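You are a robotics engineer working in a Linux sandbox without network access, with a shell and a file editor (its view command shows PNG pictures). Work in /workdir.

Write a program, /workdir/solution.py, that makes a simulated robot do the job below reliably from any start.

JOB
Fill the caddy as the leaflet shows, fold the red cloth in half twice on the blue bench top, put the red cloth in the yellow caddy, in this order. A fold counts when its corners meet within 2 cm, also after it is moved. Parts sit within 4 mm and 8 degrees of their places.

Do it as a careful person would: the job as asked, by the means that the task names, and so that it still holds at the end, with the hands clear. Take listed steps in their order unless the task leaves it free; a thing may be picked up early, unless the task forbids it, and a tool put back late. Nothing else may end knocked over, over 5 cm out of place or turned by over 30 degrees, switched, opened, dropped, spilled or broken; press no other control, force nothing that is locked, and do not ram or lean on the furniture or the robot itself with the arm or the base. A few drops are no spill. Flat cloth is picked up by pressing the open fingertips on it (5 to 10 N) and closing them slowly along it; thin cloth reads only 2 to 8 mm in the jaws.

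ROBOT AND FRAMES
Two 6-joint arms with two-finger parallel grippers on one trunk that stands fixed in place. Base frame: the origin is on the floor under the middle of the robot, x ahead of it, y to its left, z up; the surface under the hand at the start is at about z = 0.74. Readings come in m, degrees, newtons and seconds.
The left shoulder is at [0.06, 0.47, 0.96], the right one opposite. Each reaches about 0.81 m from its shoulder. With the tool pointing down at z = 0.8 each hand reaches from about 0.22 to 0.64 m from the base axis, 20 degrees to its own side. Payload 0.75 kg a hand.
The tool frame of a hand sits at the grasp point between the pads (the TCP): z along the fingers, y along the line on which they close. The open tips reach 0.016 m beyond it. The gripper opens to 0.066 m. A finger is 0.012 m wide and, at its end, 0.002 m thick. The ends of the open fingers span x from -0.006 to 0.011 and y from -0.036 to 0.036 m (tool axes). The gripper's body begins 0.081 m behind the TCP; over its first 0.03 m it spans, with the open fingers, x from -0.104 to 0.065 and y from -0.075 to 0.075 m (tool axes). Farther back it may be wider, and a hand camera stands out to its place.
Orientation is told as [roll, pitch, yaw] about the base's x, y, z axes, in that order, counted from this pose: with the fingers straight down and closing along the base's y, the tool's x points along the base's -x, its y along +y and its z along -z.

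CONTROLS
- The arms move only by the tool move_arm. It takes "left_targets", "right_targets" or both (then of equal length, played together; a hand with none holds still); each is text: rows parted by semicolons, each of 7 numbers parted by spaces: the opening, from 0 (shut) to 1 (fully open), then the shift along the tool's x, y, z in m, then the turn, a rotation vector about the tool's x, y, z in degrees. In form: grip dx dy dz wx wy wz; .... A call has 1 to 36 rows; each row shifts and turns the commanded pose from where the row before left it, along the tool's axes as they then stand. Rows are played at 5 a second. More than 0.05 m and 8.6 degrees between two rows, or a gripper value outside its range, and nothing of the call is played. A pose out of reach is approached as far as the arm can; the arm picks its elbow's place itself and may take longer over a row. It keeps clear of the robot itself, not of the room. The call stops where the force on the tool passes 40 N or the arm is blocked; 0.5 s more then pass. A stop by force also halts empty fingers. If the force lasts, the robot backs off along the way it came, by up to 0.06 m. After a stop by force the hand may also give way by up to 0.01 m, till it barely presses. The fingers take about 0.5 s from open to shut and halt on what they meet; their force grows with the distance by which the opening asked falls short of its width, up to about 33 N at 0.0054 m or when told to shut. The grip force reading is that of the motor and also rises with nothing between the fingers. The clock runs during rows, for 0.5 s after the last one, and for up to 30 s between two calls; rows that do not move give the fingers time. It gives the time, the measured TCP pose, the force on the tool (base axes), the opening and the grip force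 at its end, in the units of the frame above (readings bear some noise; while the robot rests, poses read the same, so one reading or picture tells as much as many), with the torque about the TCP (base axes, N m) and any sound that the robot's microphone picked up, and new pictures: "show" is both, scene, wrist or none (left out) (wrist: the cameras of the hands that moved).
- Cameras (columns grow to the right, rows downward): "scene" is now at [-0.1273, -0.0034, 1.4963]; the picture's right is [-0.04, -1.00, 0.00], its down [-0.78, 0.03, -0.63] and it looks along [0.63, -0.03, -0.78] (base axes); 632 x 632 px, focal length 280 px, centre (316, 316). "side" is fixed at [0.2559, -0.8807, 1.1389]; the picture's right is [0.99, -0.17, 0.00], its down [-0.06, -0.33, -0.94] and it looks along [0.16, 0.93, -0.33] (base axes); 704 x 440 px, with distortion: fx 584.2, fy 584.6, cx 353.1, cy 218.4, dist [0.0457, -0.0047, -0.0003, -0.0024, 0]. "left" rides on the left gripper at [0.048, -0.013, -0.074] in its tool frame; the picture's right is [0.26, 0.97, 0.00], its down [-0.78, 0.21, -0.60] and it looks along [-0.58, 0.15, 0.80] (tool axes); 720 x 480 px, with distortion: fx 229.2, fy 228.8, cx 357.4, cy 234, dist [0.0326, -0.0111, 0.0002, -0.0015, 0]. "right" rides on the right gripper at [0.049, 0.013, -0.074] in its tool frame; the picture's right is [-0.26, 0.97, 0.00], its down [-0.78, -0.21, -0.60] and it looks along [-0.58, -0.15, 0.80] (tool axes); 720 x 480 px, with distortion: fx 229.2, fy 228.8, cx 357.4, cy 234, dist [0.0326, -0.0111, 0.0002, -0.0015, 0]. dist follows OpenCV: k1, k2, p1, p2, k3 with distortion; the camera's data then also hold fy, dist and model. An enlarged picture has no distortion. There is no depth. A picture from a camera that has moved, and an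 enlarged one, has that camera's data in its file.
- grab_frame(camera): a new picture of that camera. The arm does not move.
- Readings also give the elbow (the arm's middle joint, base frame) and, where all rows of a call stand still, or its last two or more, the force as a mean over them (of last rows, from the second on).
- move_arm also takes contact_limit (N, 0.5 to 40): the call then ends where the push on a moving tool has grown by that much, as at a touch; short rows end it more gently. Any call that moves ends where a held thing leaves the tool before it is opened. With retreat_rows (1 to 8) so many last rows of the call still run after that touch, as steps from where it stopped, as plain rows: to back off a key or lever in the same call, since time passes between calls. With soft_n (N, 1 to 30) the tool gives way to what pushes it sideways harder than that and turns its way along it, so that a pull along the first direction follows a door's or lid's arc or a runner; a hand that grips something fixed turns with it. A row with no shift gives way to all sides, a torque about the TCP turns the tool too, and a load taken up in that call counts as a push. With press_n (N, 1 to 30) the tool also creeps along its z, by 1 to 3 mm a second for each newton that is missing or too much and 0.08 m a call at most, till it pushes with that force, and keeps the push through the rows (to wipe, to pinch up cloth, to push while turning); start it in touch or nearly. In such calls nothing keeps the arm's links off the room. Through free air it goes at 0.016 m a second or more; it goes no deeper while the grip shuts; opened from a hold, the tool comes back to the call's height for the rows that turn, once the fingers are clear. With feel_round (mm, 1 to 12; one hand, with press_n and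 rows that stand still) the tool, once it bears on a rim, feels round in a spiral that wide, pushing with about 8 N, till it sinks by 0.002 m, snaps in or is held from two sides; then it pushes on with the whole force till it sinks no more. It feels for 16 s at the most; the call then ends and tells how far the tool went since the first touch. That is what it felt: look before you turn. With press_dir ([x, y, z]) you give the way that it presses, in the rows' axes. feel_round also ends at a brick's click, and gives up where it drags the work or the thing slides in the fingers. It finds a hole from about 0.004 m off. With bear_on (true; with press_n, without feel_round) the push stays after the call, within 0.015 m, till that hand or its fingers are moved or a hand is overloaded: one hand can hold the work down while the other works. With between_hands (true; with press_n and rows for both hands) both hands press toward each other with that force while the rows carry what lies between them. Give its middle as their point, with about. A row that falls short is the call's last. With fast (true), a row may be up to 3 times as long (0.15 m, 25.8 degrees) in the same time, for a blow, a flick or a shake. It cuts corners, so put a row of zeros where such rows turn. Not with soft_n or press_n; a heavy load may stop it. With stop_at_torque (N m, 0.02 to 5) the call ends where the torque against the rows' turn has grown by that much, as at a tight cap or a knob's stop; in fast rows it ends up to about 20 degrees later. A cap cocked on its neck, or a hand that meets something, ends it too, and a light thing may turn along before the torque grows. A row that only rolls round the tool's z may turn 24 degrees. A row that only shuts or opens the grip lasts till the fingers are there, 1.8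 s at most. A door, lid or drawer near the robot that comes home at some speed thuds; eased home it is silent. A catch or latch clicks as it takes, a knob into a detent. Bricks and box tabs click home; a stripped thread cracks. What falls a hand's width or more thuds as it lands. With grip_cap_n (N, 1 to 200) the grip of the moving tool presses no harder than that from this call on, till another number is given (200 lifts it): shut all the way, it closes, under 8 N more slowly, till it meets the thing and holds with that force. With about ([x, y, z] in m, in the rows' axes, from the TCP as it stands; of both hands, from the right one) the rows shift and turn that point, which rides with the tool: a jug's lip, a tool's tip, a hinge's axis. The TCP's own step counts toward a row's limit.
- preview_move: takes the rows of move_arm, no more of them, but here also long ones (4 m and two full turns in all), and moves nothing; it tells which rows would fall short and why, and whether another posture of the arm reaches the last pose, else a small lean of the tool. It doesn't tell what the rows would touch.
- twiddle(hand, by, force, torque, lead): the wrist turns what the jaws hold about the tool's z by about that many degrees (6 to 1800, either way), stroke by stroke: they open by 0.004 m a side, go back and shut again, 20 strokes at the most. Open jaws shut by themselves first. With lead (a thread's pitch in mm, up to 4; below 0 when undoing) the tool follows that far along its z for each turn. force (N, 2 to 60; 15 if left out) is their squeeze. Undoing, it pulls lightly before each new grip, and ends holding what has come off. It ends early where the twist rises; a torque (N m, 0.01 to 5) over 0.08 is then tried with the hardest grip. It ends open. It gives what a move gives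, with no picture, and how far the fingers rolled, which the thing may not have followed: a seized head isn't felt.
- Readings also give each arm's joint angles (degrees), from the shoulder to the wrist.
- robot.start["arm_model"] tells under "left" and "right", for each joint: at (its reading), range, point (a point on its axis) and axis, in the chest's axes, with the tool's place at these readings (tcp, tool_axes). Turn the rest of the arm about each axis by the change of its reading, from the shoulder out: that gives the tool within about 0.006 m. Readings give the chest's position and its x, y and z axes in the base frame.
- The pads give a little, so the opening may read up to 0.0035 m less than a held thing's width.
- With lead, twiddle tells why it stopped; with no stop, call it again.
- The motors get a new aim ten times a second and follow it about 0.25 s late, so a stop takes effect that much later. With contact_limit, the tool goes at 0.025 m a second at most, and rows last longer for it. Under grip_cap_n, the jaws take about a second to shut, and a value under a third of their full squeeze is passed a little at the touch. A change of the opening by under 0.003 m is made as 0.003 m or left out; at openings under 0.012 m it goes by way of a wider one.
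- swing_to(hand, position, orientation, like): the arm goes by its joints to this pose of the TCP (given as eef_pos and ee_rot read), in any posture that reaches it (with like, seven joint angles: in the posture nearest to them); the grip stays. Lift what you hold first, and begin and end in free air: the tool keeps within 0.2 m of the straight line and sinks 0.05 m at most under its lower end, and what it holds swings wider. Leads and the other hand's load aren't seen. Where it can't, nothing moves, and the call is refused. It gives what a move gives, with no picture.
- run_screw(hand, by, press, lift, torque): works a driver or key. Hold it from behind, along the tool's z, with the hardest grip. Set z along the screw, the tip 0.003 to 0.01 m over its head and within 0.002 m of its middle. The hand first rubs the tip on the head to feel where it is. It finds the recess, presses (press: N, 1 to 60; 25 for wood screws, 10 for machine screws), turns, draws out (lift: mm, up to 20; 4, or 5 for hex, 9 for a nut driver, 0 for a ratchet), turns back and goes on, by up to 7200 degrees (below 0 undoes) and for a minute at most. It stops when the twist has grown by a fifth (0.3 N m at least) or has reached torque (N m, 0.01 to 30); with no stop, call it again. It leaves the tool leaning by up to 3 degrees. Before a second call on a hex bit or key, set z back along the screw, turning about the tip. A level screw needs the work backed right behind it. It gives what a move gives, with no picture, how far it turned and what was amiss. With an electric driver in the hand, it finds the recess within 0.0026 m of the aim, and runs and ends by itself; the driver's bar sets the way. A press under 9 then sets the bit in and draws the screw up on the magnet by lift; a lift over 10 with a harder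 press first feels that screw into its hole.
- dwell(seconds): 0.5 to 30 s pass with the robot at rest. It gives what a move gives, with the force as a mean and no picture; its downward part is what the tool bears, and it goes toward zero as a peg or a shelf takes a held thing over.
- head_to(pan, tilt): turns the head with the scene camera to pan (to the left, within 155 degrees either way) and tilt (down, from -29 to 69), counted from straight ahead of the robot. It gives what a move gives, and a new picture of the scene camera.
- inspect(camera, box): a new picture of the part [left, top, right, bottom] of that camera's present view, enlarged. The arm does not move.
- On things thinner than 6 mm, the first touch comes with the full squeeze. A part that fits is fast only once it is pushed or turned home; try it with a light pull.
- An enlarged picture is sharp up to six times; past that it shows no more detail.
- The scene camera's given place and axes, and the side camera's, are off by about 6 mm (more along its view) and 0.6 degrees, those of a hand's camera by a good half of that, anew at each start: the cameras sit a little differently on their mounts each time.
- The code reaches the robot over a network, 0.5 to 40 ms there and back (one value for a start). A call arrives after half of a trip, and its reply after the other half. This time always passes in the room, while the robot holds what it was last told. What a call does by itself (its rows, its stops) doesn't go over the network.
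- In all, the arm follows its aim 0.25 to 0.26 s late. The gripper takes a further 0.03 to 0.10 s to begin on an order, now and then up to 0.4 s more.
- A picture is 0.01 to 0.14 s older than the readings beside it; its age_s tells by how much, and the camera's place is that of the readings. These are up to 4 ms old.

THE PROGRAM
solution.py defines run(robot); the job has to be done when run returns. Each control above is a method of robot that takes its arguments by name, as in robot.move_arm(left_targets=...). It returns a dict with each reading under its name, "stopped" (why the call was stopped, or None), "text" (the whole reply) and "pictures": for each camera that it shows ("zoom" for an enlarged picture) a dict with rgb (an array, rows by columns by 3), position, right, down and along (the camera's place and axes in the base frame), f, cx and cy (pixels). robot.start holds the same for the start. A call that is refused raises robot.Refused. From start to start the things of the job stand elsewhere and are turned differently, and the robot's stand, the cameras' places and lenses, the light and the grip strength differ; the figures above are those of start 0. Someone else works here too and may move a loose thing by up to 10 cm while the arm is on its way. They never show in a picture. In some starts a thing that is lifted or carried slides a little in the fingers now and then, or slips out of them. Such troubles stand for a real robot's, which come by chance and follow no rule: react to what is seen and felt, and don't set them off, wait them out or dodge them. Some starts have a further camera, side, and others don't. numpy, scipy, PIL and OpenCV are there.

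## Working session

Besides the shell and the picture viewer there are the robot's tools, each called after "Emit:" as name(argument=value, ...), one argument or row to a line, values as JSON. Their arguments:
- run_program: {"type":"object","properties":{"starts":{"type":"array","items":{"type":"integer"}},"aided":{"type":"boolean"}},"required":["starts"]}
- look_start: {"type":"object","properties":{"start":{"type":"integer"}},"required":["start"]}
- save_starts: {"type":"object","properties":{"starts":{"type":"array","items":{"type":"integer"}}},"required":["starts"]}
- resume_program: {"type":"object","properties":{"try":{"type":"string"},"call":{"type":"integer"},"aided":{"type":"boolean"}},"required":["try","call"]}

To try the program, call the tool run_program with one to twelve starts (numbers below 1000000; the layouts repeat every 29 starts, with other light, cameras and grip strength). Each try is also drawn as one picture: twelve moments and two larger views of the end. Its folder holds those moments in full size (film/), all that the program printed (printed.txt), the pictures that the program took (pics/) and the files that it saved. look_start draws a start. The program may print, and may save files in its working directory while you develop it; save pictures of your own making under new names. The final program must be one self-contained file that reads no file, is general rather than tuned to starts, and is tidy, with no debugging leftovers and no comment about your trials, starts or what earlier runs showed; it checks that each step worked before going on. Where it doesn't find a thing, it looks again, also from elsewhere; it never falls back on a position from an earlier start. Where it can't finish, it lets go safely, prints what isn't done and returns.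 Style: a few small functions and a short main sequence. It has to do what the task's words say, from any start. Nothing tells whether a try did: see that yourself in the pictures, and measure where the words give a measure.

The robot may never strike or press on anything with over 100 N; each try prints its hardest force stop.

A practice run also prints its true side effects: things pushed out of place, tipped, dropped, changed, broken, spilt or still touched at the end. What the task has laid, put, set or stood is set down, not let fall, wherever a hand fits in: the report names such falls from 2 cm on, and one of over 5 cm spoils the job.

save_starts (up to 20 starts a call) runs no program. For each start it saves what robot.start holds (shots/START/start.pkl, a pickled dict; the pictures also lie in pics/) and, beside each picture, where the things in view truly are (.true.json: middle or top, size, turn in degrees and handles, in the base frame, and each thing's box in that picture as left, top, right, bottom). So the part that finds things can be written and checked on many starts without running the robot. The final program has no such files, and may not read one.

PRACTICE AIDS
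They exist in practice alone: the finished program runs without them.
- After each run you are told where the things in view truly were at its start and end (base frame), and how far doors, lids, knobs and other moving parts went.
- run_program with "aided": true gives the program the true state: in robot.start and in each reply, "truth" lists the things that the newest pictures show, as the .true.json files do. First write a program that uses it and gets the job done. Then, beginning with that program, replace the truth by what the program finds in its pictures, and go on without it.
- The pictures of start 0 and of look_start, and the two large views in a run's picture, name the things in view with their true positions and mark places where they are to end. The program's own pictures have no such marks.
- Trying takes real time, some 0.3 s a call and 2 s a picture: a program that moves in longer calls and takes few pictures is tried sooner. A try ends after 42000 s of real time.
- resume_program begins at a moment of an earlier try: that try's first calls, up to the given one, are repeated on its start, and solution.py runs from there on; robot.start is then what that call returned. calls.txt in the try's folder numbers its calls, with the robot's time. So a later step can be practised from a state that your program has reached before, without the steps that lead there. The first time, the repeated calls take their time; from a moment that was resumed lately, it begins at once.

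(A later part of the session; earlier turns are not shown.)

```bash
cd /workdir && cat src/f_fold.py src/g_main.py
```

```text
# ---------------------------------------------------------------- handling the cloth

EX, EY = np.eye(3)[:2]
CREASE = 0.023                      # how much cloth stands above the fingertips in a pinch
TAB = 0.024                         # how much cloth lies between the fingers in a grip on its faces


def box_round(points, margin):
    return list(itertools.product(*zip(np.min(points, 0) - margin, np.max(points, 0) + margin)))


def see_cloth(cell):
    """The cloth in an enlarged scene picture, with the arms aside."""
    cell.clear()
    view = cell.scene(box_round(Cloth(cell.turn_head(20)).outline, 0.04))
    cloth_truth(cell,'see',Cloth(view)) #DEV
    return Cloth(view)


def hover(arm, pose, cloth):
    """Go over a pose on the cloth, and measure the hand's place on the cloth's outline."""
    arm.swing(arm.eased(shifted(pose, UP * 0.13)))
    arm.jaws(1)
    view = arm.look()
    eye, information, met = cloth.fit(view)
    print('sight',arm.side,met.sum(),len(met),(gap(arm.eye(),eye)*U).round(1),cloth.shows(view)) #DEV
    if met.sum() >= 25 and norm(gap(view.pose, eye)[:3]) < 0.025:
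        arm.doubt[[12, 13], [12, 13]] += 0.003 ** 2
        arm.learn_eye(eye, information)
    elif not cloth.shows(view):
        raise Trouble("the cloth isn't where it was")


def align(arm, pose, cloth, point, *ways):
    """Look closely at the cloth's sides that lie these ways from a point on it, with the hand turned as in
    the pose, and correct the arm's place by them."""
    rims = np.array([cloth.rim(point, way) for way in ways])
    over = arm.eased(frame(pose[:3, :3], rims.mean(0) + UP * 0.06) @ frame(origin=(-0.035, 0, 0)) @ inv(TIP))
    arm.swing(arm.eased(shifted(over, UP * 0.07)))
    arm.jaws(0)
    arm.move(over)
    seen = Cloth(arm.look(box_round(rims, np.array([0.04, 0.04, 0]))))
    shift = sum(rim - seen.rim(rim - way * 0.022, way) for rim, way in zip(rims, ways))
    print('align',mm(shift)) #DEV
    if norm(shift) > 0.02:
        raise Trouble("the cloth isn't where it was")
    arm.errors = arm.errors + np.r_[np.zeros(12), shift, 0]
    arm.jaws(1)


def rise(arm):
    """Take the push off the bench and go up."""
    arm.cell.play({arm: [(shifted(arm.aim, UP * lift), arm.grip) for lift in (0.02, 0.04)]})
    arm.move(arm.eased(shifted(arm.hand(), UP * 0.1)))


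def slide(arm, cloth, start, *goals):
    """Press the open fingertips on the cloth and slide it along the bench."""
    hover(arm, start, cloth)
    arm.press(start, 4)
    arm.move(*goals, step=0.015, press_n=7)
    say(arm,'slid',goals[-1]) #DEV
    rise(arm)


def clench(cell, arms):
    """Shut the fingers on cloth; where they halt with a weak grip, shut them anew."""
    cell.play({arm: [(arm.aim, 0)] for arm in arms}, grip_cap_n=200)
    for slack in (0.03, 0.05, 0.015, 0.08):
        weak = [arm for arm in arms if arm.reading("gripper_force") < 14]
        if weak:
            print('FIRM',[(a.reading('finger_gap'),a.reading('gripper_force')) for a in weak]) #DEV
            cell.play({arm: [(arm.aim, arm.reading("finger_gap") / 0.066 + slack), (arm.aim, 0)] for arm in weak})


def slip_out(arm, way):
    """Let go of cloth that lies on the lower finger: that one stays, then slides out along a way."""
    across = arm.hand()[:3, 1] * np.sign(arm.hand()[2, 1])
    arm.cell.play({arm: [(shifted(arm.aim, across * 0.033 * x), x) for x in (0.2, 0.3, 0.4)]})
    hand = arm.hand()
    arm.move(*(arm.eased(shifted(hand, way * out + UP * up)) for out, up in ((0.035, 0.004), (0.055, 0.03), (0.06, 0.12))),
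             step=0.015)


# ---------------------------------------------------------------- the first fold

def pinch_pose(arm, point, yaw, most):
    """The pose for a pinch that leans no more than the arm needs; None if that is more than `most` degrees."""
    poses = (tip_pose(point, yaw, tilt) for tilt in rad(np.arange(6, most, 2)))
    return next((pose for pose in poses if arm.stretch(pose) < 0.572), None)


def right_limit(cell):
    """The y to which the cloth is brought for the right hand, which has to stay clear of the filled caddy."""
    tall = max(seat(cell.caddy, part)[1, 3] for part in PARTS)
    return max(0.0, caddy_corners(cell.caddy)[:, 1].max() + 0.04, tall + 0.13)


def fold_place(cell, cloth):
    """Where the middle of the cloth is to lie, so that both hands reach it."""
    return np.array([np.clip(cloth.middle[0] - 0.02, 0.395, 0.41), right_limit(cell) + cloth.width / 2, BENCH + 0.001])


def draw_near(cell, cloth):
    """Slide the flat cloth by its right edge to where the right hand reaches it."""
    start = cloth.rim(cloth.middle, -cloth.leftward) + cloth.leftward * 0.03 - UP * 0.001
    goal = fold_place(cell, cloth) - EY * (cloth.width / 2 - 0.03)
    slide(cell.left, cloth, tip_pose(start, heading(-cloth.leftward)), tip_pose(goal, -np.pi / 2))


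def middle_poses(cell, cloth, most):
    """For each hand, its pose for a pinch at its end of the cloth's middle line; None if out of reach."""
    poses = {}
    for arm, near, far, side in ((cell.left, 0, 3, 1), (cell.right, 1, 2, -1)):
        outward, farward = cloth.leftward * side, unit(cloth.corners[far] - cloth.corners[near])
        point = cloth.corners[[near, far]].mean(0) - outward * 0.036
        point = (cloth.rim(point, farward) + cloth.rim(point, -farward)) / 2 - farward * side * 0.001
        poses[arm] = pinch_pose(arm, cloth.rim(point, outward) - outward * 0.01 - UP * 0.001, heading(-outward), most)
    return poses


def nip(cell, poses):
    """Press the open fingertips on the cloth and close them slowly along it."""
    light = {}
    for arm, pose in poses.items():
        arm.jaws(0.85, grip_cap_n=200)
        light[arm] = arm.press(pose, 8)
    A=ab(cell,poses) #DEV
    cell.play({arm: [(shifted(arm.aim, -UP * 0.0002 * (i % 2)), x) for i, x in enumerate(np.linspace(0.785, 0.18, 10))]
               for arm in poses})
    cell.play({arm: [(light[arm], 0.18), (shifted(light[arm], UP * 0.0005), 0.18)] for arm in poses})
    clench(cell, poses)
    pinch_note(cell,poses,A) #DEV


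def pinched_evenly(cell, cloth, depth):
    """Whether both hands hold cloth, and have drawn the near corners in by no more than a finger's travel."""
    view = cell.scene(box_round(cloth.outline, 0.04))
    drawn = [(cloth.corner(near, view) - cloth.corners[3 - near]) @ cloth.ahead + depth for near in (0, 1)]
    print('drawn',mm(drawn)) #DEV
    return max(drawn) < 0.028 and min(arm.reading("finger_gap") for arm in cell.arms) >= 0.0017


def smooth(cell, depth):
    """Undo the pinch: the fingers open along the cloth, and a ridge that is left is drawn out by the far half."""
    cell.play({arm: [(shifted(arm.loaded(arm.aim, -UP * 6), UP * 0.0002 * (i % 2)), x)
                     for i, x in enumerate(np.linspace(0, 1, 12))] for arm in cell.arms})
    for arm in cell.arms:
        rise(arm)
    cloth = see_cloth(cell)
    ridge = depth - cloth.sides.min()
    if ridge > 0.012:
        point = cloth.middle + cloth.ahead * 0.075 + cloth.leftward * 0.06 * np.sign(cloth.sides[1] - cloth.sides[0])
        arm, way = min(cell.arms, key=lambda arm: norm(point - arm.shoulder)), cloth.ahead * (ridge + 0.012)
        goal = arm.eased(tip_pose(point + way, heading(way)))
        slide(arm, cloth, shifted(goal, -way), goal)


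def lay_in_half(cell, cloth, poses):
    """Lift the cloth by its middle line, so that it hangs in two halves, and draw it over the bench toward the robot."""
    left, right = ((pose @ TIP)[:3, 3] for pose in poses.values())
    start = frame(turn(UP * heading(np.cross(left - right, UP))), (left + right) / 2)
    half = cloth.depth / 2
    hang, goal = half - CREASE, frame(origin=fold_place(cell, cloth) - EX * (half / 2 - CREASE))
    top, rolls = shifted(goal, EX * 0.2), {cell.left: rad(30), cell.right: rad(45)}

    def go(*stops):
        cell.move({arm: [arm.eased(line @ nudge([x, 0, z, 0, -rolls[arm] * roll, 0]) @ inv(start) @ poses[arm])
                         for line, x, z, roll in stops] for arm in poses}, step=0.02)

    go((start, 0, 0.02, 0), (start, 0, half / 2, 0), (blend(start, top, 0.1), 0, half, 0.1),
       *((blend(start, top, share), 0, half + 0.02, share) for share in (0.25, 0.5, 0.75, 1)))
    lnote(cell,'hang') #DEV
    go(*((goal, x, hang * height, roll) for x, height, roll in
         ((0.2, 1.08, 1), (0.165, 0.94, 1), (0.125, 0.82, 0.8), (0.088, 0.63, 0.65), (0.054, 0.41, 0.5),
          (0.024, 0.2, 0.4), (0, 0.063, 0.33))))
    lnote(cell,'down') #DEV
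    cell.play({arm: [(arm.aim, 0.25), (arm.aim, 0.45)] for arm in poses})
    go((goal, -0.04, 0.012, 0.33), (goal, -0.045, 0.04, 0.33), (goal, -0.04, 0.13, 0.33))


def first_fold(cell, depth):
    """Fold the far half of the cloth, which is that deep, on the near half."""
    most = 23
    for _ in range(8):
        cloth = see_cloth(cell)
        poses = middle_poses(cell, cloth, most)
        if any(pose is None for pose in poses.values()):
            draw_near(cell, cloth)
            most += 10
            continue
        for arm, pose in poses.items():
            hover(arm, pose, cloth)
        cell.cloth=cloth #DEV
        nip(cell, poses)
        if pinched_evenly(cell, cloth, depth):
            return lay_in_half(cell, cloth, poses)
        smooth(cell, depth)
    raise Trouble("the fingers don't get hold of the cloth's middle")


# ---------------------------------------------------------------- gripping the cloth at the bench's edge

# Where and how the left hand grips: its x on the bench's edge and its yaw and roll; how far the cloth hangs over; the
# left and right corner of its open side, and how far ahead of that side the grip is; from where the lower finger comes in;
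# the least thickness of all the layers.
EdgeGrip = collections.namedtuple("EdgeGrip", "x yaw roll overhang corners inset outward least")
END_GRIP = EdgeGrip(0.39, 0, rad(-38), 0.034, (3, 2), -0.06, (0, 0.033, 0), 0.0018)
CORNER_GRIP = EdgeGrip(0.375, rad(45), rad(-57), 0.037, (0, 1), 0.03, (-0.052, 0.019, 0), 0.003)


class Brink:
    """The bench's left edge, over which the folded cloth is slid so that a finger gets under it."""

    def __init__(self, cell, grip):
        """Measure the cloth while it lies flat; find the edge, and feel for it with the hand turned as it will grip."""
        self.cell, self.arm, self.grip, cloth = cell, cell.left, grip, see_cloth(cell)
        self.axes = tip_pose(np.zeros(3), grip.yaw, 0, grip.roll)[:3, :3]
        left, right = map(cloth.corner, grip.corners)
        self.length = norm(left - right)
        self.offset = inv(self.anchor(cloth)) @ on_bench(left, heading(left - right) - np.pi / 2)
        xs, start = np.arange(grip.x - 0.06, grip.x + 0.1, 0.004), cloth.outline[:, 1].max()
        ys = find_brink(cell.scene(), xs, np.arange(start - 0.06, 1.1, 0.001)) + np.arange(-0.03, 0.03, 0.001)
        self.y = find_brink(cell.scene([(xs[0], ys[0], BENCH), (xs[-1], ys[-1], BENCH)]), xs, ys)
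        print('brink',round(self.y,4)) #DEV
        self.errors = self.feel()

    def anchor(self, cloth):
        """What hangs over droops, so the cloth's place is measured at its right corner."""
        return cloth.side_frame(self.grip.corners[1], self.length - 0.05)

    def feel(self):
        """Touch the bench's top and its side with shut fingers. Gives the arm's errors there."""
        arm, x = self.arm, self.grip.x
        top, side = (frame(self.axes, point - way * (np.abs(way @ self.axes[:, :2]) @ [0.006, 0.002])) @ inv(TIP)
                     for way, point in ((-UP, (x, self.y - 0.025, BENCH)), (-EY, (x, self.y, BENCH - 0.012))))
        arm.swing(arm.eased(shifted(top, UP * 0.1)))
        arm.jaws(0)
        arm.doubt[[13, 14], [13, 14]] += 0.005 ** 2
        self.cell.play({arm: [(arm.press(top, 4), 0)]})
        arm.move(shifted(top, UP * 0.02), shifted(side, EY * 0.021 + UP * 0.032), shifted(side, EY * 0.021), step=0.02)
        self.cell.play({arm: [(shifted(arm.press(side, 2, -EY), EY * 0.012), 0)]})
        say(arm,'off',shifted(side,EY*.012)) #DEV
        arm.move(arm.eased(shifted(side, EY * 0.012 + UP * 0.12)), step=0.02)
        arm.jaws(1)
        return arm.errors

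    def slide_out(self):
        """Slide the cloth till its left side hangs over. Gives the cloth and a frame at its left corner."""
        goal = on_bench((self.grip.x - self.grip.inset, self.y + self.grip.overhang))
        for slack in np.linspace(1, 1.5, 5):
            cloth = see_cloth(self.cell)
            corner = self.anchor(cloth) @ self.offset
            print('edge',(gap(goal,corner)*U).round(1)[[0,1,5]],round(self.length,3)); inF(self.cell,'edge',corner) #DEV
            miss = gap(corner, goal)[[0, 1, 5]]
            if np.all(np.abs(miss) / (0.02, 0.004, rad(4)) < slack):
                return cloth, corner
            touch = tip_pose((apply(inv(corner), cloth.middle)[0], -self.grip.overhang - 0.03, 0.003), -np.pi / 2)
            slide(self.arm, cloth, corner @ touch, shifted(goal @ touch, EY * 0.0025 * np.sign(miss[1])))
        raise Trouble("the cloth doesn't slide to the bench's edge")

    def take(self, cloth, corner):
        """Grip all the overhanging layers from above and below. The lower finger rises as the jaws close,
        and keeps off the bench while it could catch under its top."""
        arm, inset, outward = self.arm, self.grip.inset, corner[:3, :3] @ self.grip.outward
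        shut = corner @ frame(self.axes, (inset, -TAB, 0)) @ inv(TIP)

        def opened(back, height, opening):
            lower = outward * back + UP * height + EY * np.clip(-0.006 - height / 2, 0, 0.008)
            return shifted(shut, lower + shut[:3, 1] * np.sign(shut[2, 1]) * opening / 2)

        arm.errors, under = self.errors, 0.015 - 0.066 * abs(shut[2, 1])
        align(arm, shut, cloth, apply(corner, (inset, -self.grip.overhang - 0.025, 0.002)), -corner[:3, 0] * np.sign(inset))
        arm.move(arm.eased(opened(1, 0.03, 0.066)), arm.eased(opened(1, under, 0.066)), step=0.02)
        try:
            arm.move(opened(0, under, 0.066), step=0.015)
            arm.settle(opened(0, under, 0.066), 0.002, 2)
            say(arm,'under',opened(0, under, 0.066)) #DEV
            stages = np.linspace((under, 0.066), (0.002, 0.016), 9)[1:]
            self.cell.play({arm: list(zip(arm.aims([opened(0, *stage) for stage in stages]), stages[:, 1] / 0.066))})
            clench(self.cell, [arm])
            say(arm,'shut',opened(0,.002,.016)); inF(self.cell,'shut',corner,1); intool(arm) #DEV
            if arm.reading("finger_gap") < self.grip.least:
                raise Trouble("the fingers haven't got all the layers of the cloth")
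        except Trouble:
            arm.grip = 1
            arm.move(opened(0, under, 0.066), *(arm.eased(opened(1, height, 0.066)) for height in (under, 0.03)), step=0.015)
            raise


# ---------------------------------------------------------------- the second fold

def second_fold(cell, brink):
    """Take the left end of the once folded cloth by its faces and lay it over on the right end."""
    arm, inset, length, (cloth, strip) = cell.left, brink.grip.inset, brink.length, brink.slide_out()
    radius = length / 2 - TAB

    def over(across, height, roll, drift=np.zeros(3)):
        point = (inset, -length / 2 - across * radius, height * radius)
        return arm.eased(shifted(strip @ tip_pose(point, 0, 0, rad(roll)), drift))

    align(arm, over(1, 0, 45), cloth, apply(strip, (-0.035, 0.035 - length, 0.002)), strip[:3, 0], -strip[:3, 1])
    landing = arm.errors
    arm.move(shifted(arm.hand(), UP * 0.07))
    brink.take(cloth, strip)
    arm.move(over(-0.97, 0.08, -38), over(-0.88, 0.22, -38), over(-0.6, 0.42, -20), over(-0.3, 0.48, 5), over(0, 0.48, 30), step=0.02)
    print('switch',(gap(arm.hand(),arm.hand(None,landing))*U).round(1)) #DEV
    arm.errors = landing
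    arm.move(over(0.3, 0.44, 45), over(0.55, 0.38, 45), over(0.75, 0.3, 45), step=0.02)
    drift = cloth.corner(1, cell.scene(box_round(cloth.corners[1:2], 0.05))) - cloth.corner(1)
    print('drift',mm(drift),round(length,3)); inF(cell,'mid',strip) #DEV
    drift = drift + strip[:3, :3] @ [0.003, 0.0045, 0]
    arm.move(over(0.96, 0.16, 45, drift), over(1, 0.09, 45, drift), step=0.015)
    arm.settle(over(1, 0.09, 45, drift), 0.002, 2)
    say(arm,'laid',over(1,.09,45,drift)); inF(cell,'laid',strip,1) #DEV
    slip_out(arm, -strip[:3, 1])
    arm.park(); inF(cell,'fold2',strip,1) #DEV


# ---------------------------------------------------------------- putting the cloth in the caddy

def turn_cloth(cell):
    """Turn the twice folded cloth round on the spot, so that its open corner becomes the near left one."""
    cloth = see_cloth(cell)
    middle = cloth.middle + UP * 0.003
    slide(cell.left, cloth, tip_pose(middle, heading(cloth.leftward)),
          *(tip_pose((0.42, *middle[1:]), yaw) for yaw in (0, -np.pi / 2)))


def lay_in(cell, brink, errors):
    """Lift the folded cloth by its open corner, let it hang, and lay it out in the bay, where the arm has these errors."""
    arm, (cloth, packet) = cell.left, brink.slide_out()
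    size = np.array([cloth.depth, -brink.length, 0])
    brink.take(cloth, packet)
    held = inv(packet) @ arm.hand() @ TIP
    way, length = unit((size - held[:3, 3]) * [1, 1, 0]), norm((size - held[:3, 3])[:2]) - 0.008

    def over(corner, onward, height, lean=-29):
        axes = turn(np.cross(way, UP) * rad(lean)) @ held[:3, :3]
        return arm.eased(corner @ frame(axes, held[:3, 3] * [1, 1, 0] + (way * onward + UP * height) * length) @ inv(TIP))

    arm.move(*(over(packet, *stop) for stop in ((0, 0.05, 0), (0.085, 0.25, -5), (0.25, 0.55, -13), (0.47, 0.8, -20),
                                                 (0.68, 0.97, -26), (0.76, 1.2))), step=0.02)
    cloth_truth(cell,'hang',pic=True); intool(arm) #DEV
    overview(cell)
    arm.errors = errors
    place = cell.caddy @ frame(origin=BAY + (0.009, -0.006, 0) - size / 2)
    if V.get('bench'): place=on_bench((.45,.12))@frame(origin=-size/2) #DEV
    arm.move(shifted(over(packet, 0.76, 1.55), -EY * 0.1), over(place, 0.3, 1.55), over(place, 0.8, 1.45),
             over(place, 0.82, 1.1))
    cloth_truth(cell,'over',pic=True,F=place) #DEV
    arm.move(*(over(place, onward, height) for onward, height in
               ((0.8, 0.98), (0.72, 0.9), (0.55, 0.72), (0.33, 0.5), (0.13, 0.27), (0, 0.07))), step=0.015)
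    say(arm,'laid',over(place,0,.07)); cloth_truth(cell,'laid',pic=True,F=place) #DEV
    slip_out(arm, -place[:3, :3] @ way)
    arm.park(); cloth_truth(cell,'in',pic=True,F=place) #DEV

# ---------------------------------------------------------------- the job

def withdraw(cell):
    """Let go safely: what a hand holds is lowered first."""
    for arm in cell.arms:
        with contextlib.suppress(Trouble, cell.robot.Refused):
            drop = (arm.tip() if arm.held is None else (arm.hand() @ arm.held)[:3, 3])[2] - BENCH - 0.01
            if arm.grip == 0 and arm.reading("finger_gap") > 0.001 and drop > 0.01:
                arm.move(arm.eased(shifted(arm.hand(), -UP * drop)), contact_limit=15)
        with contextlib.suppress(Trouble, cell.robot.Refused):
            arm.held = None
            arm.jaws(max(arm.grip, 0.7))
            if arm.tip()[2] < BENCH + 0.15:
                rise(arm)


def persist(cell, step, *arguments, till=None):
    """Take a step with the cloth, and anew after a mishap; `till` looks whether it has worked."""
    for _ in range(3):
        try:
            outcome = step(cell, *arguments)
            if till is None:
                return outcome
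        except Trouble as trouble:
            print(f"{trouble}; trying again")
            withdraw(cell)
        if till and till():
            return
    raise Trouble(f"the step '{step.__name__.replace('_', ' ')}' doesn't work")


def halved(cell, size, side):
    """Whether the cloth, which had that depth and width, is now half as long on one side."""
    cloth = see_cloth(cell)
    seen = np.array([cloth.depth, cloth.width])
    if np.abs(seen - size / (1 + np.eye(2)[side])).max() < 0.035:
        return True
    if np.abs(seen - size).max() < 0.045:
        return False
    raise Trouble("the cloth is out of shape")


def in_bay(cell):
    """Whether the cloth lies in the caddy's bay."""
    cloth = see_cloth(cell)
    cloth_truth(cell,'bay',F=cell.caddy@frame(origin=BAY)) #DEV
    return norm((apply(inv(cell.caddy), cloth.middle) - BAY)[:2]) < 0.07


def fold(cell):
    flat = see_cloth(cell)
    size = np.array([flat.depth, flat.width])
    persist(cell, first_fold, flat.depth, till=lambda: halved(cell, size, 0))
    cell.more=dict(size=size); save(cell,'fold1') #DEV
    persist(cell, second_fold, persist(cell, Brink, END_GRIP), till=lambda: halved(cell, size / (2, 1), 1))


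def put_away(cell):
    """Slide the caddy within the left hand's reach, lay the cloth in it, and slide it back."""
    overview(cell)
    home = cell.caddy
    haul(cell, BERTH, 0.018)
    try:
        cell.left.doubt[range(12, 15), range(12, 15)] += 0.008 ** 2
        calibrate(cell.left)
        errors = cell.left.errors
        persist(cell, turn_cloth)
        cell.more=dict(home=home,errors=errors); save(cell,'turned') #DEV
        persist(cell, lay_in, persist(cell, Brink, CORNER_GRIP), errors, till=lambda: in_bay(cell))
        save(cell,'laid') #DEV
    finally:
        withdraw(cell)
        haul(cell, home, 0.026)


def check(cell):
    missing = [part.name for part in PARTS if not seated(cell, part)] + ["cloth"] * (not in_bay(cell))
    if missing:
        raise Trouble(f"not seen in the caddy: {', '.join(missing)}")


def run(robot):
    cell = Cell(robot)
    todo = {"fill the caddy": fill, "fold the cloth": fold, "put the cloth in the caddy": put_away, "check it all": check}
    try:
        _note(robot.start) #DEV
        survey(cell)
        if TRUTH: cell.G=to_scene(cell) #DEV
        for arm in cell.arms:
            calibrate(arm)
            arm.park()
        for name, step in list(todo.items()):
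            step(cell)
            del todo[name]
            save(cell,step.__name__) #DEV
        print("The job is done.")
    except Exception as trouble:
        import traceback; print(traceback.format_exc()[-900:]) #DEV
        withdraw(cell)
        print(f"Stopped, because {trouble}. Not done: {', '.join(todo)}.")
```

```bash
cd /workdir && cat src/b_view.py src/b_item.py
```

```text
# ---------------------------------------------------------------- pictures

MOUNT_SPREAD = np.array([0.0025, 0.0025, 0.0035, 0.004, 0.004, 0.004])   # how far a hand's camera may sit off its place


class View:
    """A picture with its camera's pose and lens."""

    def __init__(self, picture):
        axes = np.c_[picture["right"], picture["down"], picture["along"]]
        self.rgb = cv2.GaussianBlur(picture["rgb"].astype(np.float32), (0, 0), 0.8)
        self.told = frame(Rotation.from_matrix(axes).as_matrix(), picture["position"])
        self.pose = self.told
        self.focal = np.array([picture["f"], picture.get("fy", picture["f"])])
        self.centre = np.array([picture["cx"], picture["cy"]]) - 0.5
        self.dist = np.array(picture.get("dist", np.zeros(5)), float)

    def pixel(self, points, pose=None):
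        """Where points of the base frame show; those behind the camera fall outside."""
        local = apply(inv(self.pose if pose is None else pose), points)
        x, y = (np.clip(local[..., i] / np.maximum(local[..., 2], 1e-4), -2.2, 2.2) for i in (0, 1))
        k1, k2, p1, p2, k3 = self.dist
        r = np.minimum(x * x + y * y, 4)
        return self.centre + self.focal * np.stack(
            [x * k + 2 * p1 * x * y + p2 * (r + 2 * x * x), y * k + p1 * (r + 2 * y * y) + 2 * p2 * x * y], -1)

    def on_plane(self, pixels, height):
        """The points at a given height that show at pixels of an undistorted picture."""
        flat = (pixels - self.centre) / self.focal
        rays = np.insert(flat, 2, 1, axis=-1) @ self.pose[:3, :3].T
        return self.pose[:3, 3] + rays * (height - self.pose[2, 3]) / rays[..., 2:]

    def outline(self, mask, height):
        """The outline of the mask's largest patch, taken to lie at a given height."""
        mask = cv2.morphologyEx(mask.astype(np.uint8), cv2.MORPH_CLOSE, np.ones((3, 3)))
        patches = cv2.findContours(mask, cv2.RETR_EXTERNAL, cv2.CHAIN_APPROX_NONE)[0]
        if not patches:
            raise Trouble("nothing of that colour is in view")
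        return self.on_plane(max(patches, key=cv2.contourArea)[:, 0], height)

    def box(self, points):
        """The part of the picture that holds the points."""
        pixels, size = self.pixel(points), np.array(self.rgb.shape[1::-1])
        low, high = np.clip(pixels.min(0), 0, size), np.clip(pixels.max(0), 0, size)
        half = size / 2 * np.clip(((high - low) / size).max(), 1 / 6, 1)
        middle = np.clip((low + high) / 2, half, size - half)
        return [int(round(v)) for v in np.r_[middle - half, middle + half]]


def sample(image, pixels):
    pixels = pixels.astype(np.float32)
    return cv2.remap(image, pixels[..., 0], pixels[..., 1], cv2.INTER_LINEAR, borderValue=(np.nan,) * 4)


def yellowness(rgb):
    """From 0.2 to 0.6 on the caddy, about 0 on wood and white, below 0 on the bench."""
    red, green, blue = np.moveaxis(rgb, -1, 0)
    return (green - blue - np.abs(red - green)) / (rgb.max(-1) + 10)


def middles(ends):
    """Middle and outward normal of short edges given by the pixels of their two ends."""
    return ends.mean(0), unit((ends[1] - ends[0])[..., ::-1] * [-1, 1])


def fit_edges(project, strength, spread, reaches):
    """Fit a model's edges to a picture.

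    project(x) gives the edges' ends in pixels, strength(pixels) the step across them along
    rows of pixels; spread is the prior's deviation of x. Gives x, its information matrix and
    which edges were met.
    """
    x, prior = np.zeros(len(spread)), np.diag(1 / np.square(spread))
    for reach in reaches:
        middle, normal = middles(project(x))
        steps = np.arange(-reach - 2, reach + 2.1, 0.5)
        step = np.nan_to_num(strength(middle[:, None] + steps[:, None] * normal[:, None]))
        peaks = (step[:, 1:-1] > 1) & (step[:, 1:-1] >= np.maximum(step[:, :-2], step[:, 2:]))
        steps, seen = steps[2:-2], peaks.any(1)
        best = np.argmax(peaks * (step * np.exp(-0.5 * (steps / reach) ** 2))[:, 1:-1], 1) + 1
        before, peak, after = (step[np.arange(len(step)), best + i] for i in (-1, 0, 1))
        fine = 0.25 * np.clip((before - after) / np.minimum(before - 2 * peak + after, -1e-6), -2, 2)
        found = middle + (steps[best] + fine)[:, None] * normal
        for scale in reach / np.array([3, 3, 5, 5]):
            miss, slope = slopes(lambda y: ((project(y).mean(0) - found) * normal).sum(1), x)
            weight = seen / (2 * scale * (1 + (miss / scale) ** 2)) ** 2
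            information = slope.T @ (slope * weight[:, None])
            x = x - np.linalg.solve(information + prior, slope.T @ (weight * miss) + prior @ x)
    return x, information, seen & (np.abs(miss) < reaches[-1] / 3)


def fit_fingers(view, mount):
    """The error of a hand camera's mount, from the dark ends of the open fingers; its information; the edges met."""
    outline = np.array([(0.0167, 0.0509, -0.024), (0.0082, 0.0346, 0.016), (0.0082, 0.033, 0.016),
                        (-0.0017, 0.033, 0.016), (-0.0043, 0.033, 0.002)])
    lines = [np.linspace(a, b, int(norm(b - a) / 0.0015) + 1)[1:-1] for a, b in itertools.pairwise(outline)]
    edges = np.concatenate([[line[:-1], line[1:]] for line in lines], 1)
    edges, bright = np.concatenate([edges, edges[::-1] * [1, -1, 1]], 1), view.rgb.max(2)

    def strength(pixels):
        rows = sample(bright, pixels)
        return (rows[:, 4:] - rows[:, :-4]) / 8

    def fit(start):
        x, information, met = fit_edges(lambda x: view.pixel(edges, mount @ nudge(start + x)), strength,
                                        2 * MOUNT_SPREAD, (12, 8, 5, 3, 3))
        return start + x, information, met

    return max((fit(np.r_[shift, np.zeros(4)]) for shift in itertools.product((-0.005, 0, 0.005), repeat=2)),
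               key=lambda fit: fit[2].sum())


# ---------------------------------------------------------------- the caddy

def caddy_edges(eye):
    """Short edges on the caddy's outline and round its holes, seen from a point; all in the caddy's frame.

    The yellow lies to their left. Also tells which of them are rims of plain holes.
    """
    corners = [(-0.13, -0.124), (0.07, -0.124), (0.13, -0.124), (0.13, 0.124), (0.07, 0.124), (-0.13, 0.124)]
    edges = []
    for a, b in itertools.pairwise(np.insert(corners + corners[:1], 2, 0, axis=1)):
        height = 0 if np.cross(eye - a, b - a)[2] > 0 else RIM if min(a[0], b[0]) > 0 else WALL
        shares = np.arange(0.0035, norm(b - a), 0.007)
        edges += [(a + unit(b - a) * share + UP * height, unit(b - a), False) for share in shares]
    for (x, y, radius), angle in itertools.product(HOLES.values(), rad(np.arange(0, 360, 12))):
        plain = radius < 0.015
        edges.append(([x, y, RIM] + along(angle) * (radius if plain else 0.0227), along(angle - np.pi / 2), plain))
    points, ways, plain = map(np.array, zip(*edges))
    return points + 0.0005 * np.array([-1, 1])[:, None, None] * ways, plain


def best_overlap(view, poses, blur=2):
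    """Of many similar poses of the caddy, the one whose edges lie best on the picture's."""
    edges, plain = caddy_edges(apply(inv(poses[len(poses) // 2]), view.pose[:3, 3]))
    score = cv2.GaussianBlur(np.clip(yellowness(view.rgb), 0, 0.2), (0, 0), blur)
    middle, normal = middles(view.pixel(apply_each(poses, edges[:, ~plain])))
    inner, outer = (sample(score, middle + side * blur * normal) for side in (-1.5, 1.5))
    return poses[np.argmax(np.nansum(inner - outer, 1))]


def fit_caddy(view, caddy, spread=(0.01, 0.04), reaches=(24, 14, 8, 5, 3, 3)):
    """The camera pose from which the caddy looks as it does, its information, and the edges met."""
    edges, plain = caddy_edges(apply(inv(caddy), view.pose[:3, 3]))
    edges = apply(caddy, edges)

    def strength(pixels):
        rows = sample(view.rgb, pixels)
        wide = np.pad(rows, ((0, 0), (8, 3), (0, 0)), "edge")
        yellow, red = yellowness(wide), wide[..., 0] + 1
        inner = np.minimum(yellow[:, :-15], yellow[:, 5:-10])
        fall = np.where(plain[:, None], 1 - red[:, 15:] / red[:, 5:-10], inner - yellow[:, 15:])
        return norm(rows[:, :-4] - rows[:, 4:], axis=2) / 12 * np.clip(fall / 0.08 - 1, 0, 1) * (inner > 0.06)

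    x, information, met = max((fit_edges(lambda x: view.pixel(edges, view.pose @ nudge(x)), strength, np.repeat(spread, 3),
                                         reaches[first:]) for first in range(len(reaches) - 2)), key=lambda fit: fit[2].sum())
    return view.pose @ nudge(x), information, met


def spot_caddy(view):
    """The square of the caddy's size that best covers a scene picture's largest yellow patch."""
    outline, squares = view.outline(yellowness(view.rgb) > 0.17, BENCH + 0.015), []
    for yaw in rad(np.arange(0, 90, 1.5)):
        plan = on_bench(outline.mean(0), yaw) @ frame(origin=(-0.32, -0.32, 0))
        top = cv2.fillPoly(np.zeros((160, 160), np.float32), [np.int32(apply(inv(plan), outline)[:, :2] / 0.004 + 0.5)], 1)
        _, score, _, place = cv2.minMaxLoc(cv2.blur(top, (57, 57)) + cv2.blur(top, (65, 65)) - cv2.blur(top, (75, 75)))
        squares.append((score, yaw, *apply(plan, np.r_[place, 0] * 0.004)))
    _, yaw, *point = max(squares)
    return on_bench(point, yaw)


def find_caddy(view):
    """Search an enlarged scene picture for the caddy's pose."""
    square, fits = spot_caddy(view), []
    for quarter in (0, 90, 180, 270):
        caddy = square @ frame(turn(UP * rad(quarter)))
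        for shifts, spins, blur in ((np.arange(-10, 11) * 0.006, np.arange(-9, 10, 3), 5), (np.arange(-4, 5) * 0.003, range(-3, 4), 2)):
            poses = [caddy @ frame(turn(UP * rad(spin))) for spin in spins]
            caddy = best_overlap(view, np.array([shifted(pose, (x, y, 0)) for pose in poses for x in shifts for y in shifts]), blur)
        eye, _, met = fit_caddy(view, caddy, (0.02, 0.03), (8, 5, 3, 3))
        fits.append((view.pose @ inv(eye) @ caddy, met.sum()))
    pose, met = max(fits, key=lambda fit: fit[1])
    if met < 120:
        raise Trouble("the caddy isn't in this picture")
    return pose


# ---------------------------------------------------------------- the cloth and the bench

def redness(rgb):
    """About 0.6 on the cloth; below 0.2 on the bench, the caddy and wood."""
    red, green, blue = np.moveaxis(rgb, -1, 0)
    return (red - green - np.abs(green - blue)) / (red + 20)


class Cloth:
    """The cloth as a picture shows it. Its corners go near left, near right, far right, far left."""

    def __init__(self, view):
        self.view, self.outline = view, view.outline(redness(view.rgb) > 0.2, BENCH + 0.002)
        angle = rad((cv2.minAreaRect(self.outline[:, :2].astype(np.float32))[2] + 45) % 90 - 45)
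        self.corners = np.array([self.outline[np.argmax(self.outline @ along(angle + way))]
                                 for way in rad([135, 225, 315, 45])])
        self.middle = self.corners.mean(0)
        self.leftward = unit(self.corners[0] - self.corners[1])
        self.ahead = np.cross(self.leftward, UP)
        self.width = norm(self.corners[0] - self.corners[1])
        self.sides = norm(self.corners[[3, 2]] - self.corners[[0, 1]], axis=1)
        self.depth = self.sides.max()

    def rim(self, point, way):
        """Where the outline is met from a point within it, along a way."""
        offsets = self.outline - point
        ahead = offsets[(np.abs(offsets @ np.cross(UP, way)) < 0.02) & (offsets @ way > 0)] @ way
        if not len(ahead):
            raise Trouble("the cloth is out of shape")
        return point + way * np.median(ahead)

    def side_frame(self, right, length):
        """A frame at a right corner, with its y along the near or far side there, fitted over some length."""
        across, onward = ((self.outline - self.corners[right]) @ way for way in (self.leftward, self.ahead))
        side = (np.abs(onward) < 0.035) & (across > 0.02) & (across < length)
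        if side.sum() < 10:
            raise Trouble("the cloth is out of shape")
        return on_bench(self.corner(right), heading(self.ahead) - np.polyfit(across[side], onward[side], 1)[0])

    def corner(self, which, later=None):
        """A corner of the box that holds all the layers there, in this picture or a later one."""
        ways, outline = np.array([self.ahead, self.leftward]), (Cloth(later) if later else self).outline
        ways *= np.sign(ways @ (self.corners[which] - self.middle))[:, None]
        corner = outline[np.argmax(outline @ ways.sum(0))]
        near = outline[norm(outline - corner, axis=1) < 0.04]
        return np.percentile(near @ ways.T, 92, axis=0) @ ways + UP * BENCH

    def shows(self, view):
        """Whether another picture has red all over the cloth's inner part, wherever no finger hides it."""
        rgb = sample(view.rgb, view.pixel(0.7 * self.outline[None] + 0.3 * self.middle))
        red = redness(rgb)[rgb.max(-1) > 70] > 0.2
        return red.sum() > 0.9 * len(red)

    def fit(self, view):
        """The camera pose from which the outline looks as it does, its information, and the edges met."""
        red, edges = redness(view.rgb), np.stack([self.outline[:-12:8], self.outline[12::8]])

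        def strength(pixels):
            rows = sample(red, pixels)
            return (rows[:, :-4] - rows[:, 4:]) / 0.1 * (sample(view.rgb.max(2), pixels)[:, 4:] > 70)

        x, information, met = fit_edges(lambda x: view.pixel(edges, view.pose @ nudge(x)),
                                        strength, np.repeat([0.008, 0.015], 3), (24, 12, 6, 4))
        return view.pose @ nudge(x), information, met


def find_brink(view, xs, ys):
    """Which of the ys is the bench's left edge, where its blue gives way to the pale wall beyond."""
    rgb = sample(view.rgb, view.pixel(np.stack(np.broadcast_arrays(xs[:, None], ys, BENCH), -1)))
    inner, outer = rgb[:, :-8] + 1, rgb[:, 8:] + 1
    steps = np.log(outer[..., 0] / inner[..., 0])
    fading = np.log(inner[..., 2] / outer[..., 2]) + steps
    steps = np.where((inner[..., 2] > 1.2 * inner[..., 0]) & (inner[..., 2] > 70) & (fading > 0.1), steps, 0)
    score = np.convolve(np.nan_to_num(steps).clip(0).mean(0), np.ones(5) / 5, "same")
    if score.max() < 0.03:
        raise Trouble("the bench's edge isn't in view")
    return ys[4 + score.argmax()]
# ---------------------------------------------------------------- the parts

Part = collections.namedtuple("Part", "name cap body height radius shoulder cap_radius cap_foot grip")
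BOTTLE = (0.085, 0.0177, 0.06, 0.0135, 0.07, 0.087)
PEN = (0.125, 0.0067, 0.1, 0.0077, 0.1, 0.114)
PARTS = [*(Part(colour, colour, "white", *BOTTLE) for colour in ("purple", "blue", "green", "red")),
         Part("spirit", "black", "black", 0.089, 0.0124, 0.062, 0.0095, 0.072, 0.089),
         Part("thermometer", "orange", "grey", *PEN), Part("marker", "black", "black", *PEN)]

PALETTE = [                         # how things show, in shade and in gloss
    ("bench", 130, 155, 180), ("bench", 158, 176, 200), ("white", 215, 215, 215), ("grey", 115, 120, 132),
    ("black", 55, 52, 56), ("black", 85, 84, 90), ("yellow", 200, 175, 50), ("yellow", 235, 225, 150),
    ("yellow", 160, 130, 30), ("orange", 225, 135, 50), ("orange", 230, 160, 95), ("purple", 170, 88, 208),
    ("blue", 70, 125, 215), ("blue", 105, 155, 230), ("green", 80, 187, 117), ("red", 217, 86, 85),
    ("red", 225, 135, 133)]


def colours(view):
    """For each pixel, the name of the nearest colour of the palette; the bench sets the white balance."""
    def tone(rgb):
        return np.log(np.asarray(rgb) + 12) @ [[1.6, 0, 0.15], [-1.6, 1, 0.15], [0, -1, 0.15]]

    ahead = view.on_plane(np.indices(view.rgb.shape[:2])[::-1].transpose(1, 2, 0), BENCH)[..., 0]
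    bench = view.rgb[(view.rgb[..., 2] > 1.1 * view.rgb[..., 0] + 5) & (ahead > 0.25) & (ahead < 0.85)]
    gains = PALETTE[0][1:] / np.median(bench, 0) if len(bench) else np.ones(3)
    tones = tone(view.rgb * np.sqrt(gains * gains.mean()))
    return np.array([name for name, *_ in PALETTE])[np.argmin([norm(tones - tone(rgb), axis=2) for _, *rgb in PALETTE], 0)]


def coverage(view, mask, feet, heights, widths):
    """For each foot of a standing part, the share of points at these heights and sideways offsets that fall on the mask."""
    sides = unit(np.cross(UP, feet - view.pose[:3, 3]))[:, None]
    height, width = np.array(list(itertools.product(heights, widths))).T[..., None]
    return np.nan_to_num(sample(mask.astype(np.float32), view.pixel(feet[:, None] + UP * height + sides * width))).mean(1)


def likeness(view, masks, part, feet):
    """For each foot, how well the colours on and round the part's cap and body fit, from 0 to 1."""
    def share(which, heights, widths):
        return coverage(view, masks[which], feet, heights, widths)

    cap, body = np.linspace(part.cap_foot, part.height, 4), np.linspace(part.height - 0.08, part.cap_foot - 0.025, 5)
    inside, outside = np.array([-0.7, 0, 0.7]), np.array([-1, 1])
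    return (share(0, cap, inside * part.cap_radius) * (0.4 + 0.6 * share(1, body, inside * part.radius))
            * (1 - share(0, cap, outside * (part.cap_radius + 0.004)))
            * (1 - share(0, [part.height + 1.5 * part.cap_radius + 0.004], inside * part.cap_radius) / 2)
            * (1 - share(1, body, outside * (part.radius + 0.004))))


def find_part(view, part):
    """The likeliest poses of a standing part in a picture, best first."""
    tones = colours(view)
    masks, cap = (tones == part.cap, tones == part.body), (part.cap_foot + part.height) / 2
    feet = view.on_plane(np.argwhere(masks[0][::2, ::2])[:, ::-1] * 2, BENCH + 0.002 + cap) - UP * cap
    feet = feet[(feet[:, 0] > 0.17) & (feet[:, 0] < 0.8)][:30000]
    scores = likeness(view, masks, part, feet) if len(feet) else np.zeros(1)
    for _ in range(4):
        if scores.max() > 0.15:
            yield frame(origin=feet[scores.argmax()])
            scores = scores * (norm(feet - feet[scores.argmax()], axis=1) > 0.03)


def part_edges(part, eye):
    """Short edges on a part's outline and under its cap, seen from a point; all in the part's frame."""
    facing, edges = heading(eye), []
    for radius, low, high in ((part.radius, 0.001, part.shoulder), (part.cap_radius, part.cap_foot, part.height - 0.001)):
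        half = np.arccos(min(radius / norm(eye[:2]), 1))
        for side, z in itertools.product((-half, half), np.arange(low + 0.002, high - 0.002, 0.002)):
            edges.append([along(facing + side) * radius + UP * (z + end) for end in (0, 0.0005)])
        rims = [(low, eye[2] > 0 or low > 0.001)] + [(high, eye[2] < high)] * (low > 0.001)
        for z, near in rims:
            for angle in np.linspace(-half, half, 20) if near else np.linspace(half, 2 * np.pi - half, 28):
                edges.append([along(facing + angle + end) * radius + UP * z for end in (-0.02, 0.02)])
    return np.transpose(edges, (1, 0, 2))


def contrast(before, after):
    """Over 1 where two colours differ clearly."""
    return norm(before - after, axis=-1) / (0.0125 * (before + after).mean(-1) + 2)


def fit_part(view, part, pose, spread):
    """A part's pose (origin at its foot) fitted to a picture, and the share of its edges there that were met.

    The spread bounds the shift of its top and its lean from the given pose.
    """
    edges = part_edges(part, apply(inv(pose), view.pose[:3, 3])) - UP * part.height
    smooth, blurred = (cv2.GaussianBlur(view.rgb, (0, 0), sigma) for sigma in (1, 2.5))
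    steps = np.random.default_rng(0).uniform(-1, 1, (3000, 6)) * np.r_[spread, 0]
    tops = pose @ frame(origin=UP * part.height) @ np.array([nudge(step) for step in steps])
    middle, normal = middles(view.pixel(apply_each(tops, edges[:, ::2])))
    scores = np.nansum(np.minimum(contrast(sample(blurred, middle + 2 * normal), sample(blurred, middle - 2 * normal)), 6), 1)

    def strength(pixels):
        rows = sample(smooth, pixels)
        return np.log2(1 + contrast(rows[:, :-4], rows[:, 4:]))

    fits = []
    for top in tops[np.argsort(-scores)[:6]]:
        x, _, met = fit_edges(lambda x: view.pixel(apply(top @ nudge(np.r_[x, 0]), edges)), strength,
                              np.array(spread) / 2, (10, 6, 4, 3, 3))
        top = top @ nudge(np.r_[x, 0])
        shown = np.isfinite(sample(smooth[..., 0], view.pixel(apply(top, edges)))).mean()
        fits.append((top @ frame(origin=-UP * part.height), met.mean() / max(shown, 0.6)))
    return max(fits, key=lambda fit: fit[1])


def fit_near(view, part, pose):
    """The same for a standing part near a pose; where its edges are faint, the search starts from its colours."""
    fits = [fit_part(view, part, pose, (0.015, 0.015, 0.009, 0.02, 0.02))]
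    if fits[0][1] < 0.55:
        fits.append(fit_part(view, part, pose, (0.027, 0.027, 0.012, 0.03, 0.03)))
        seeded = [fit_part(view, part, guess, (0.004, 0.004, 0.008, 0.02, 0.02)) for guess in find_part(view, part)]
        fits += [fit for fit in seeded if norm((fit[0] - pose)[:2, 3]) < 0.03]
    return max(fits, key=lambda fit: fit[1])
```

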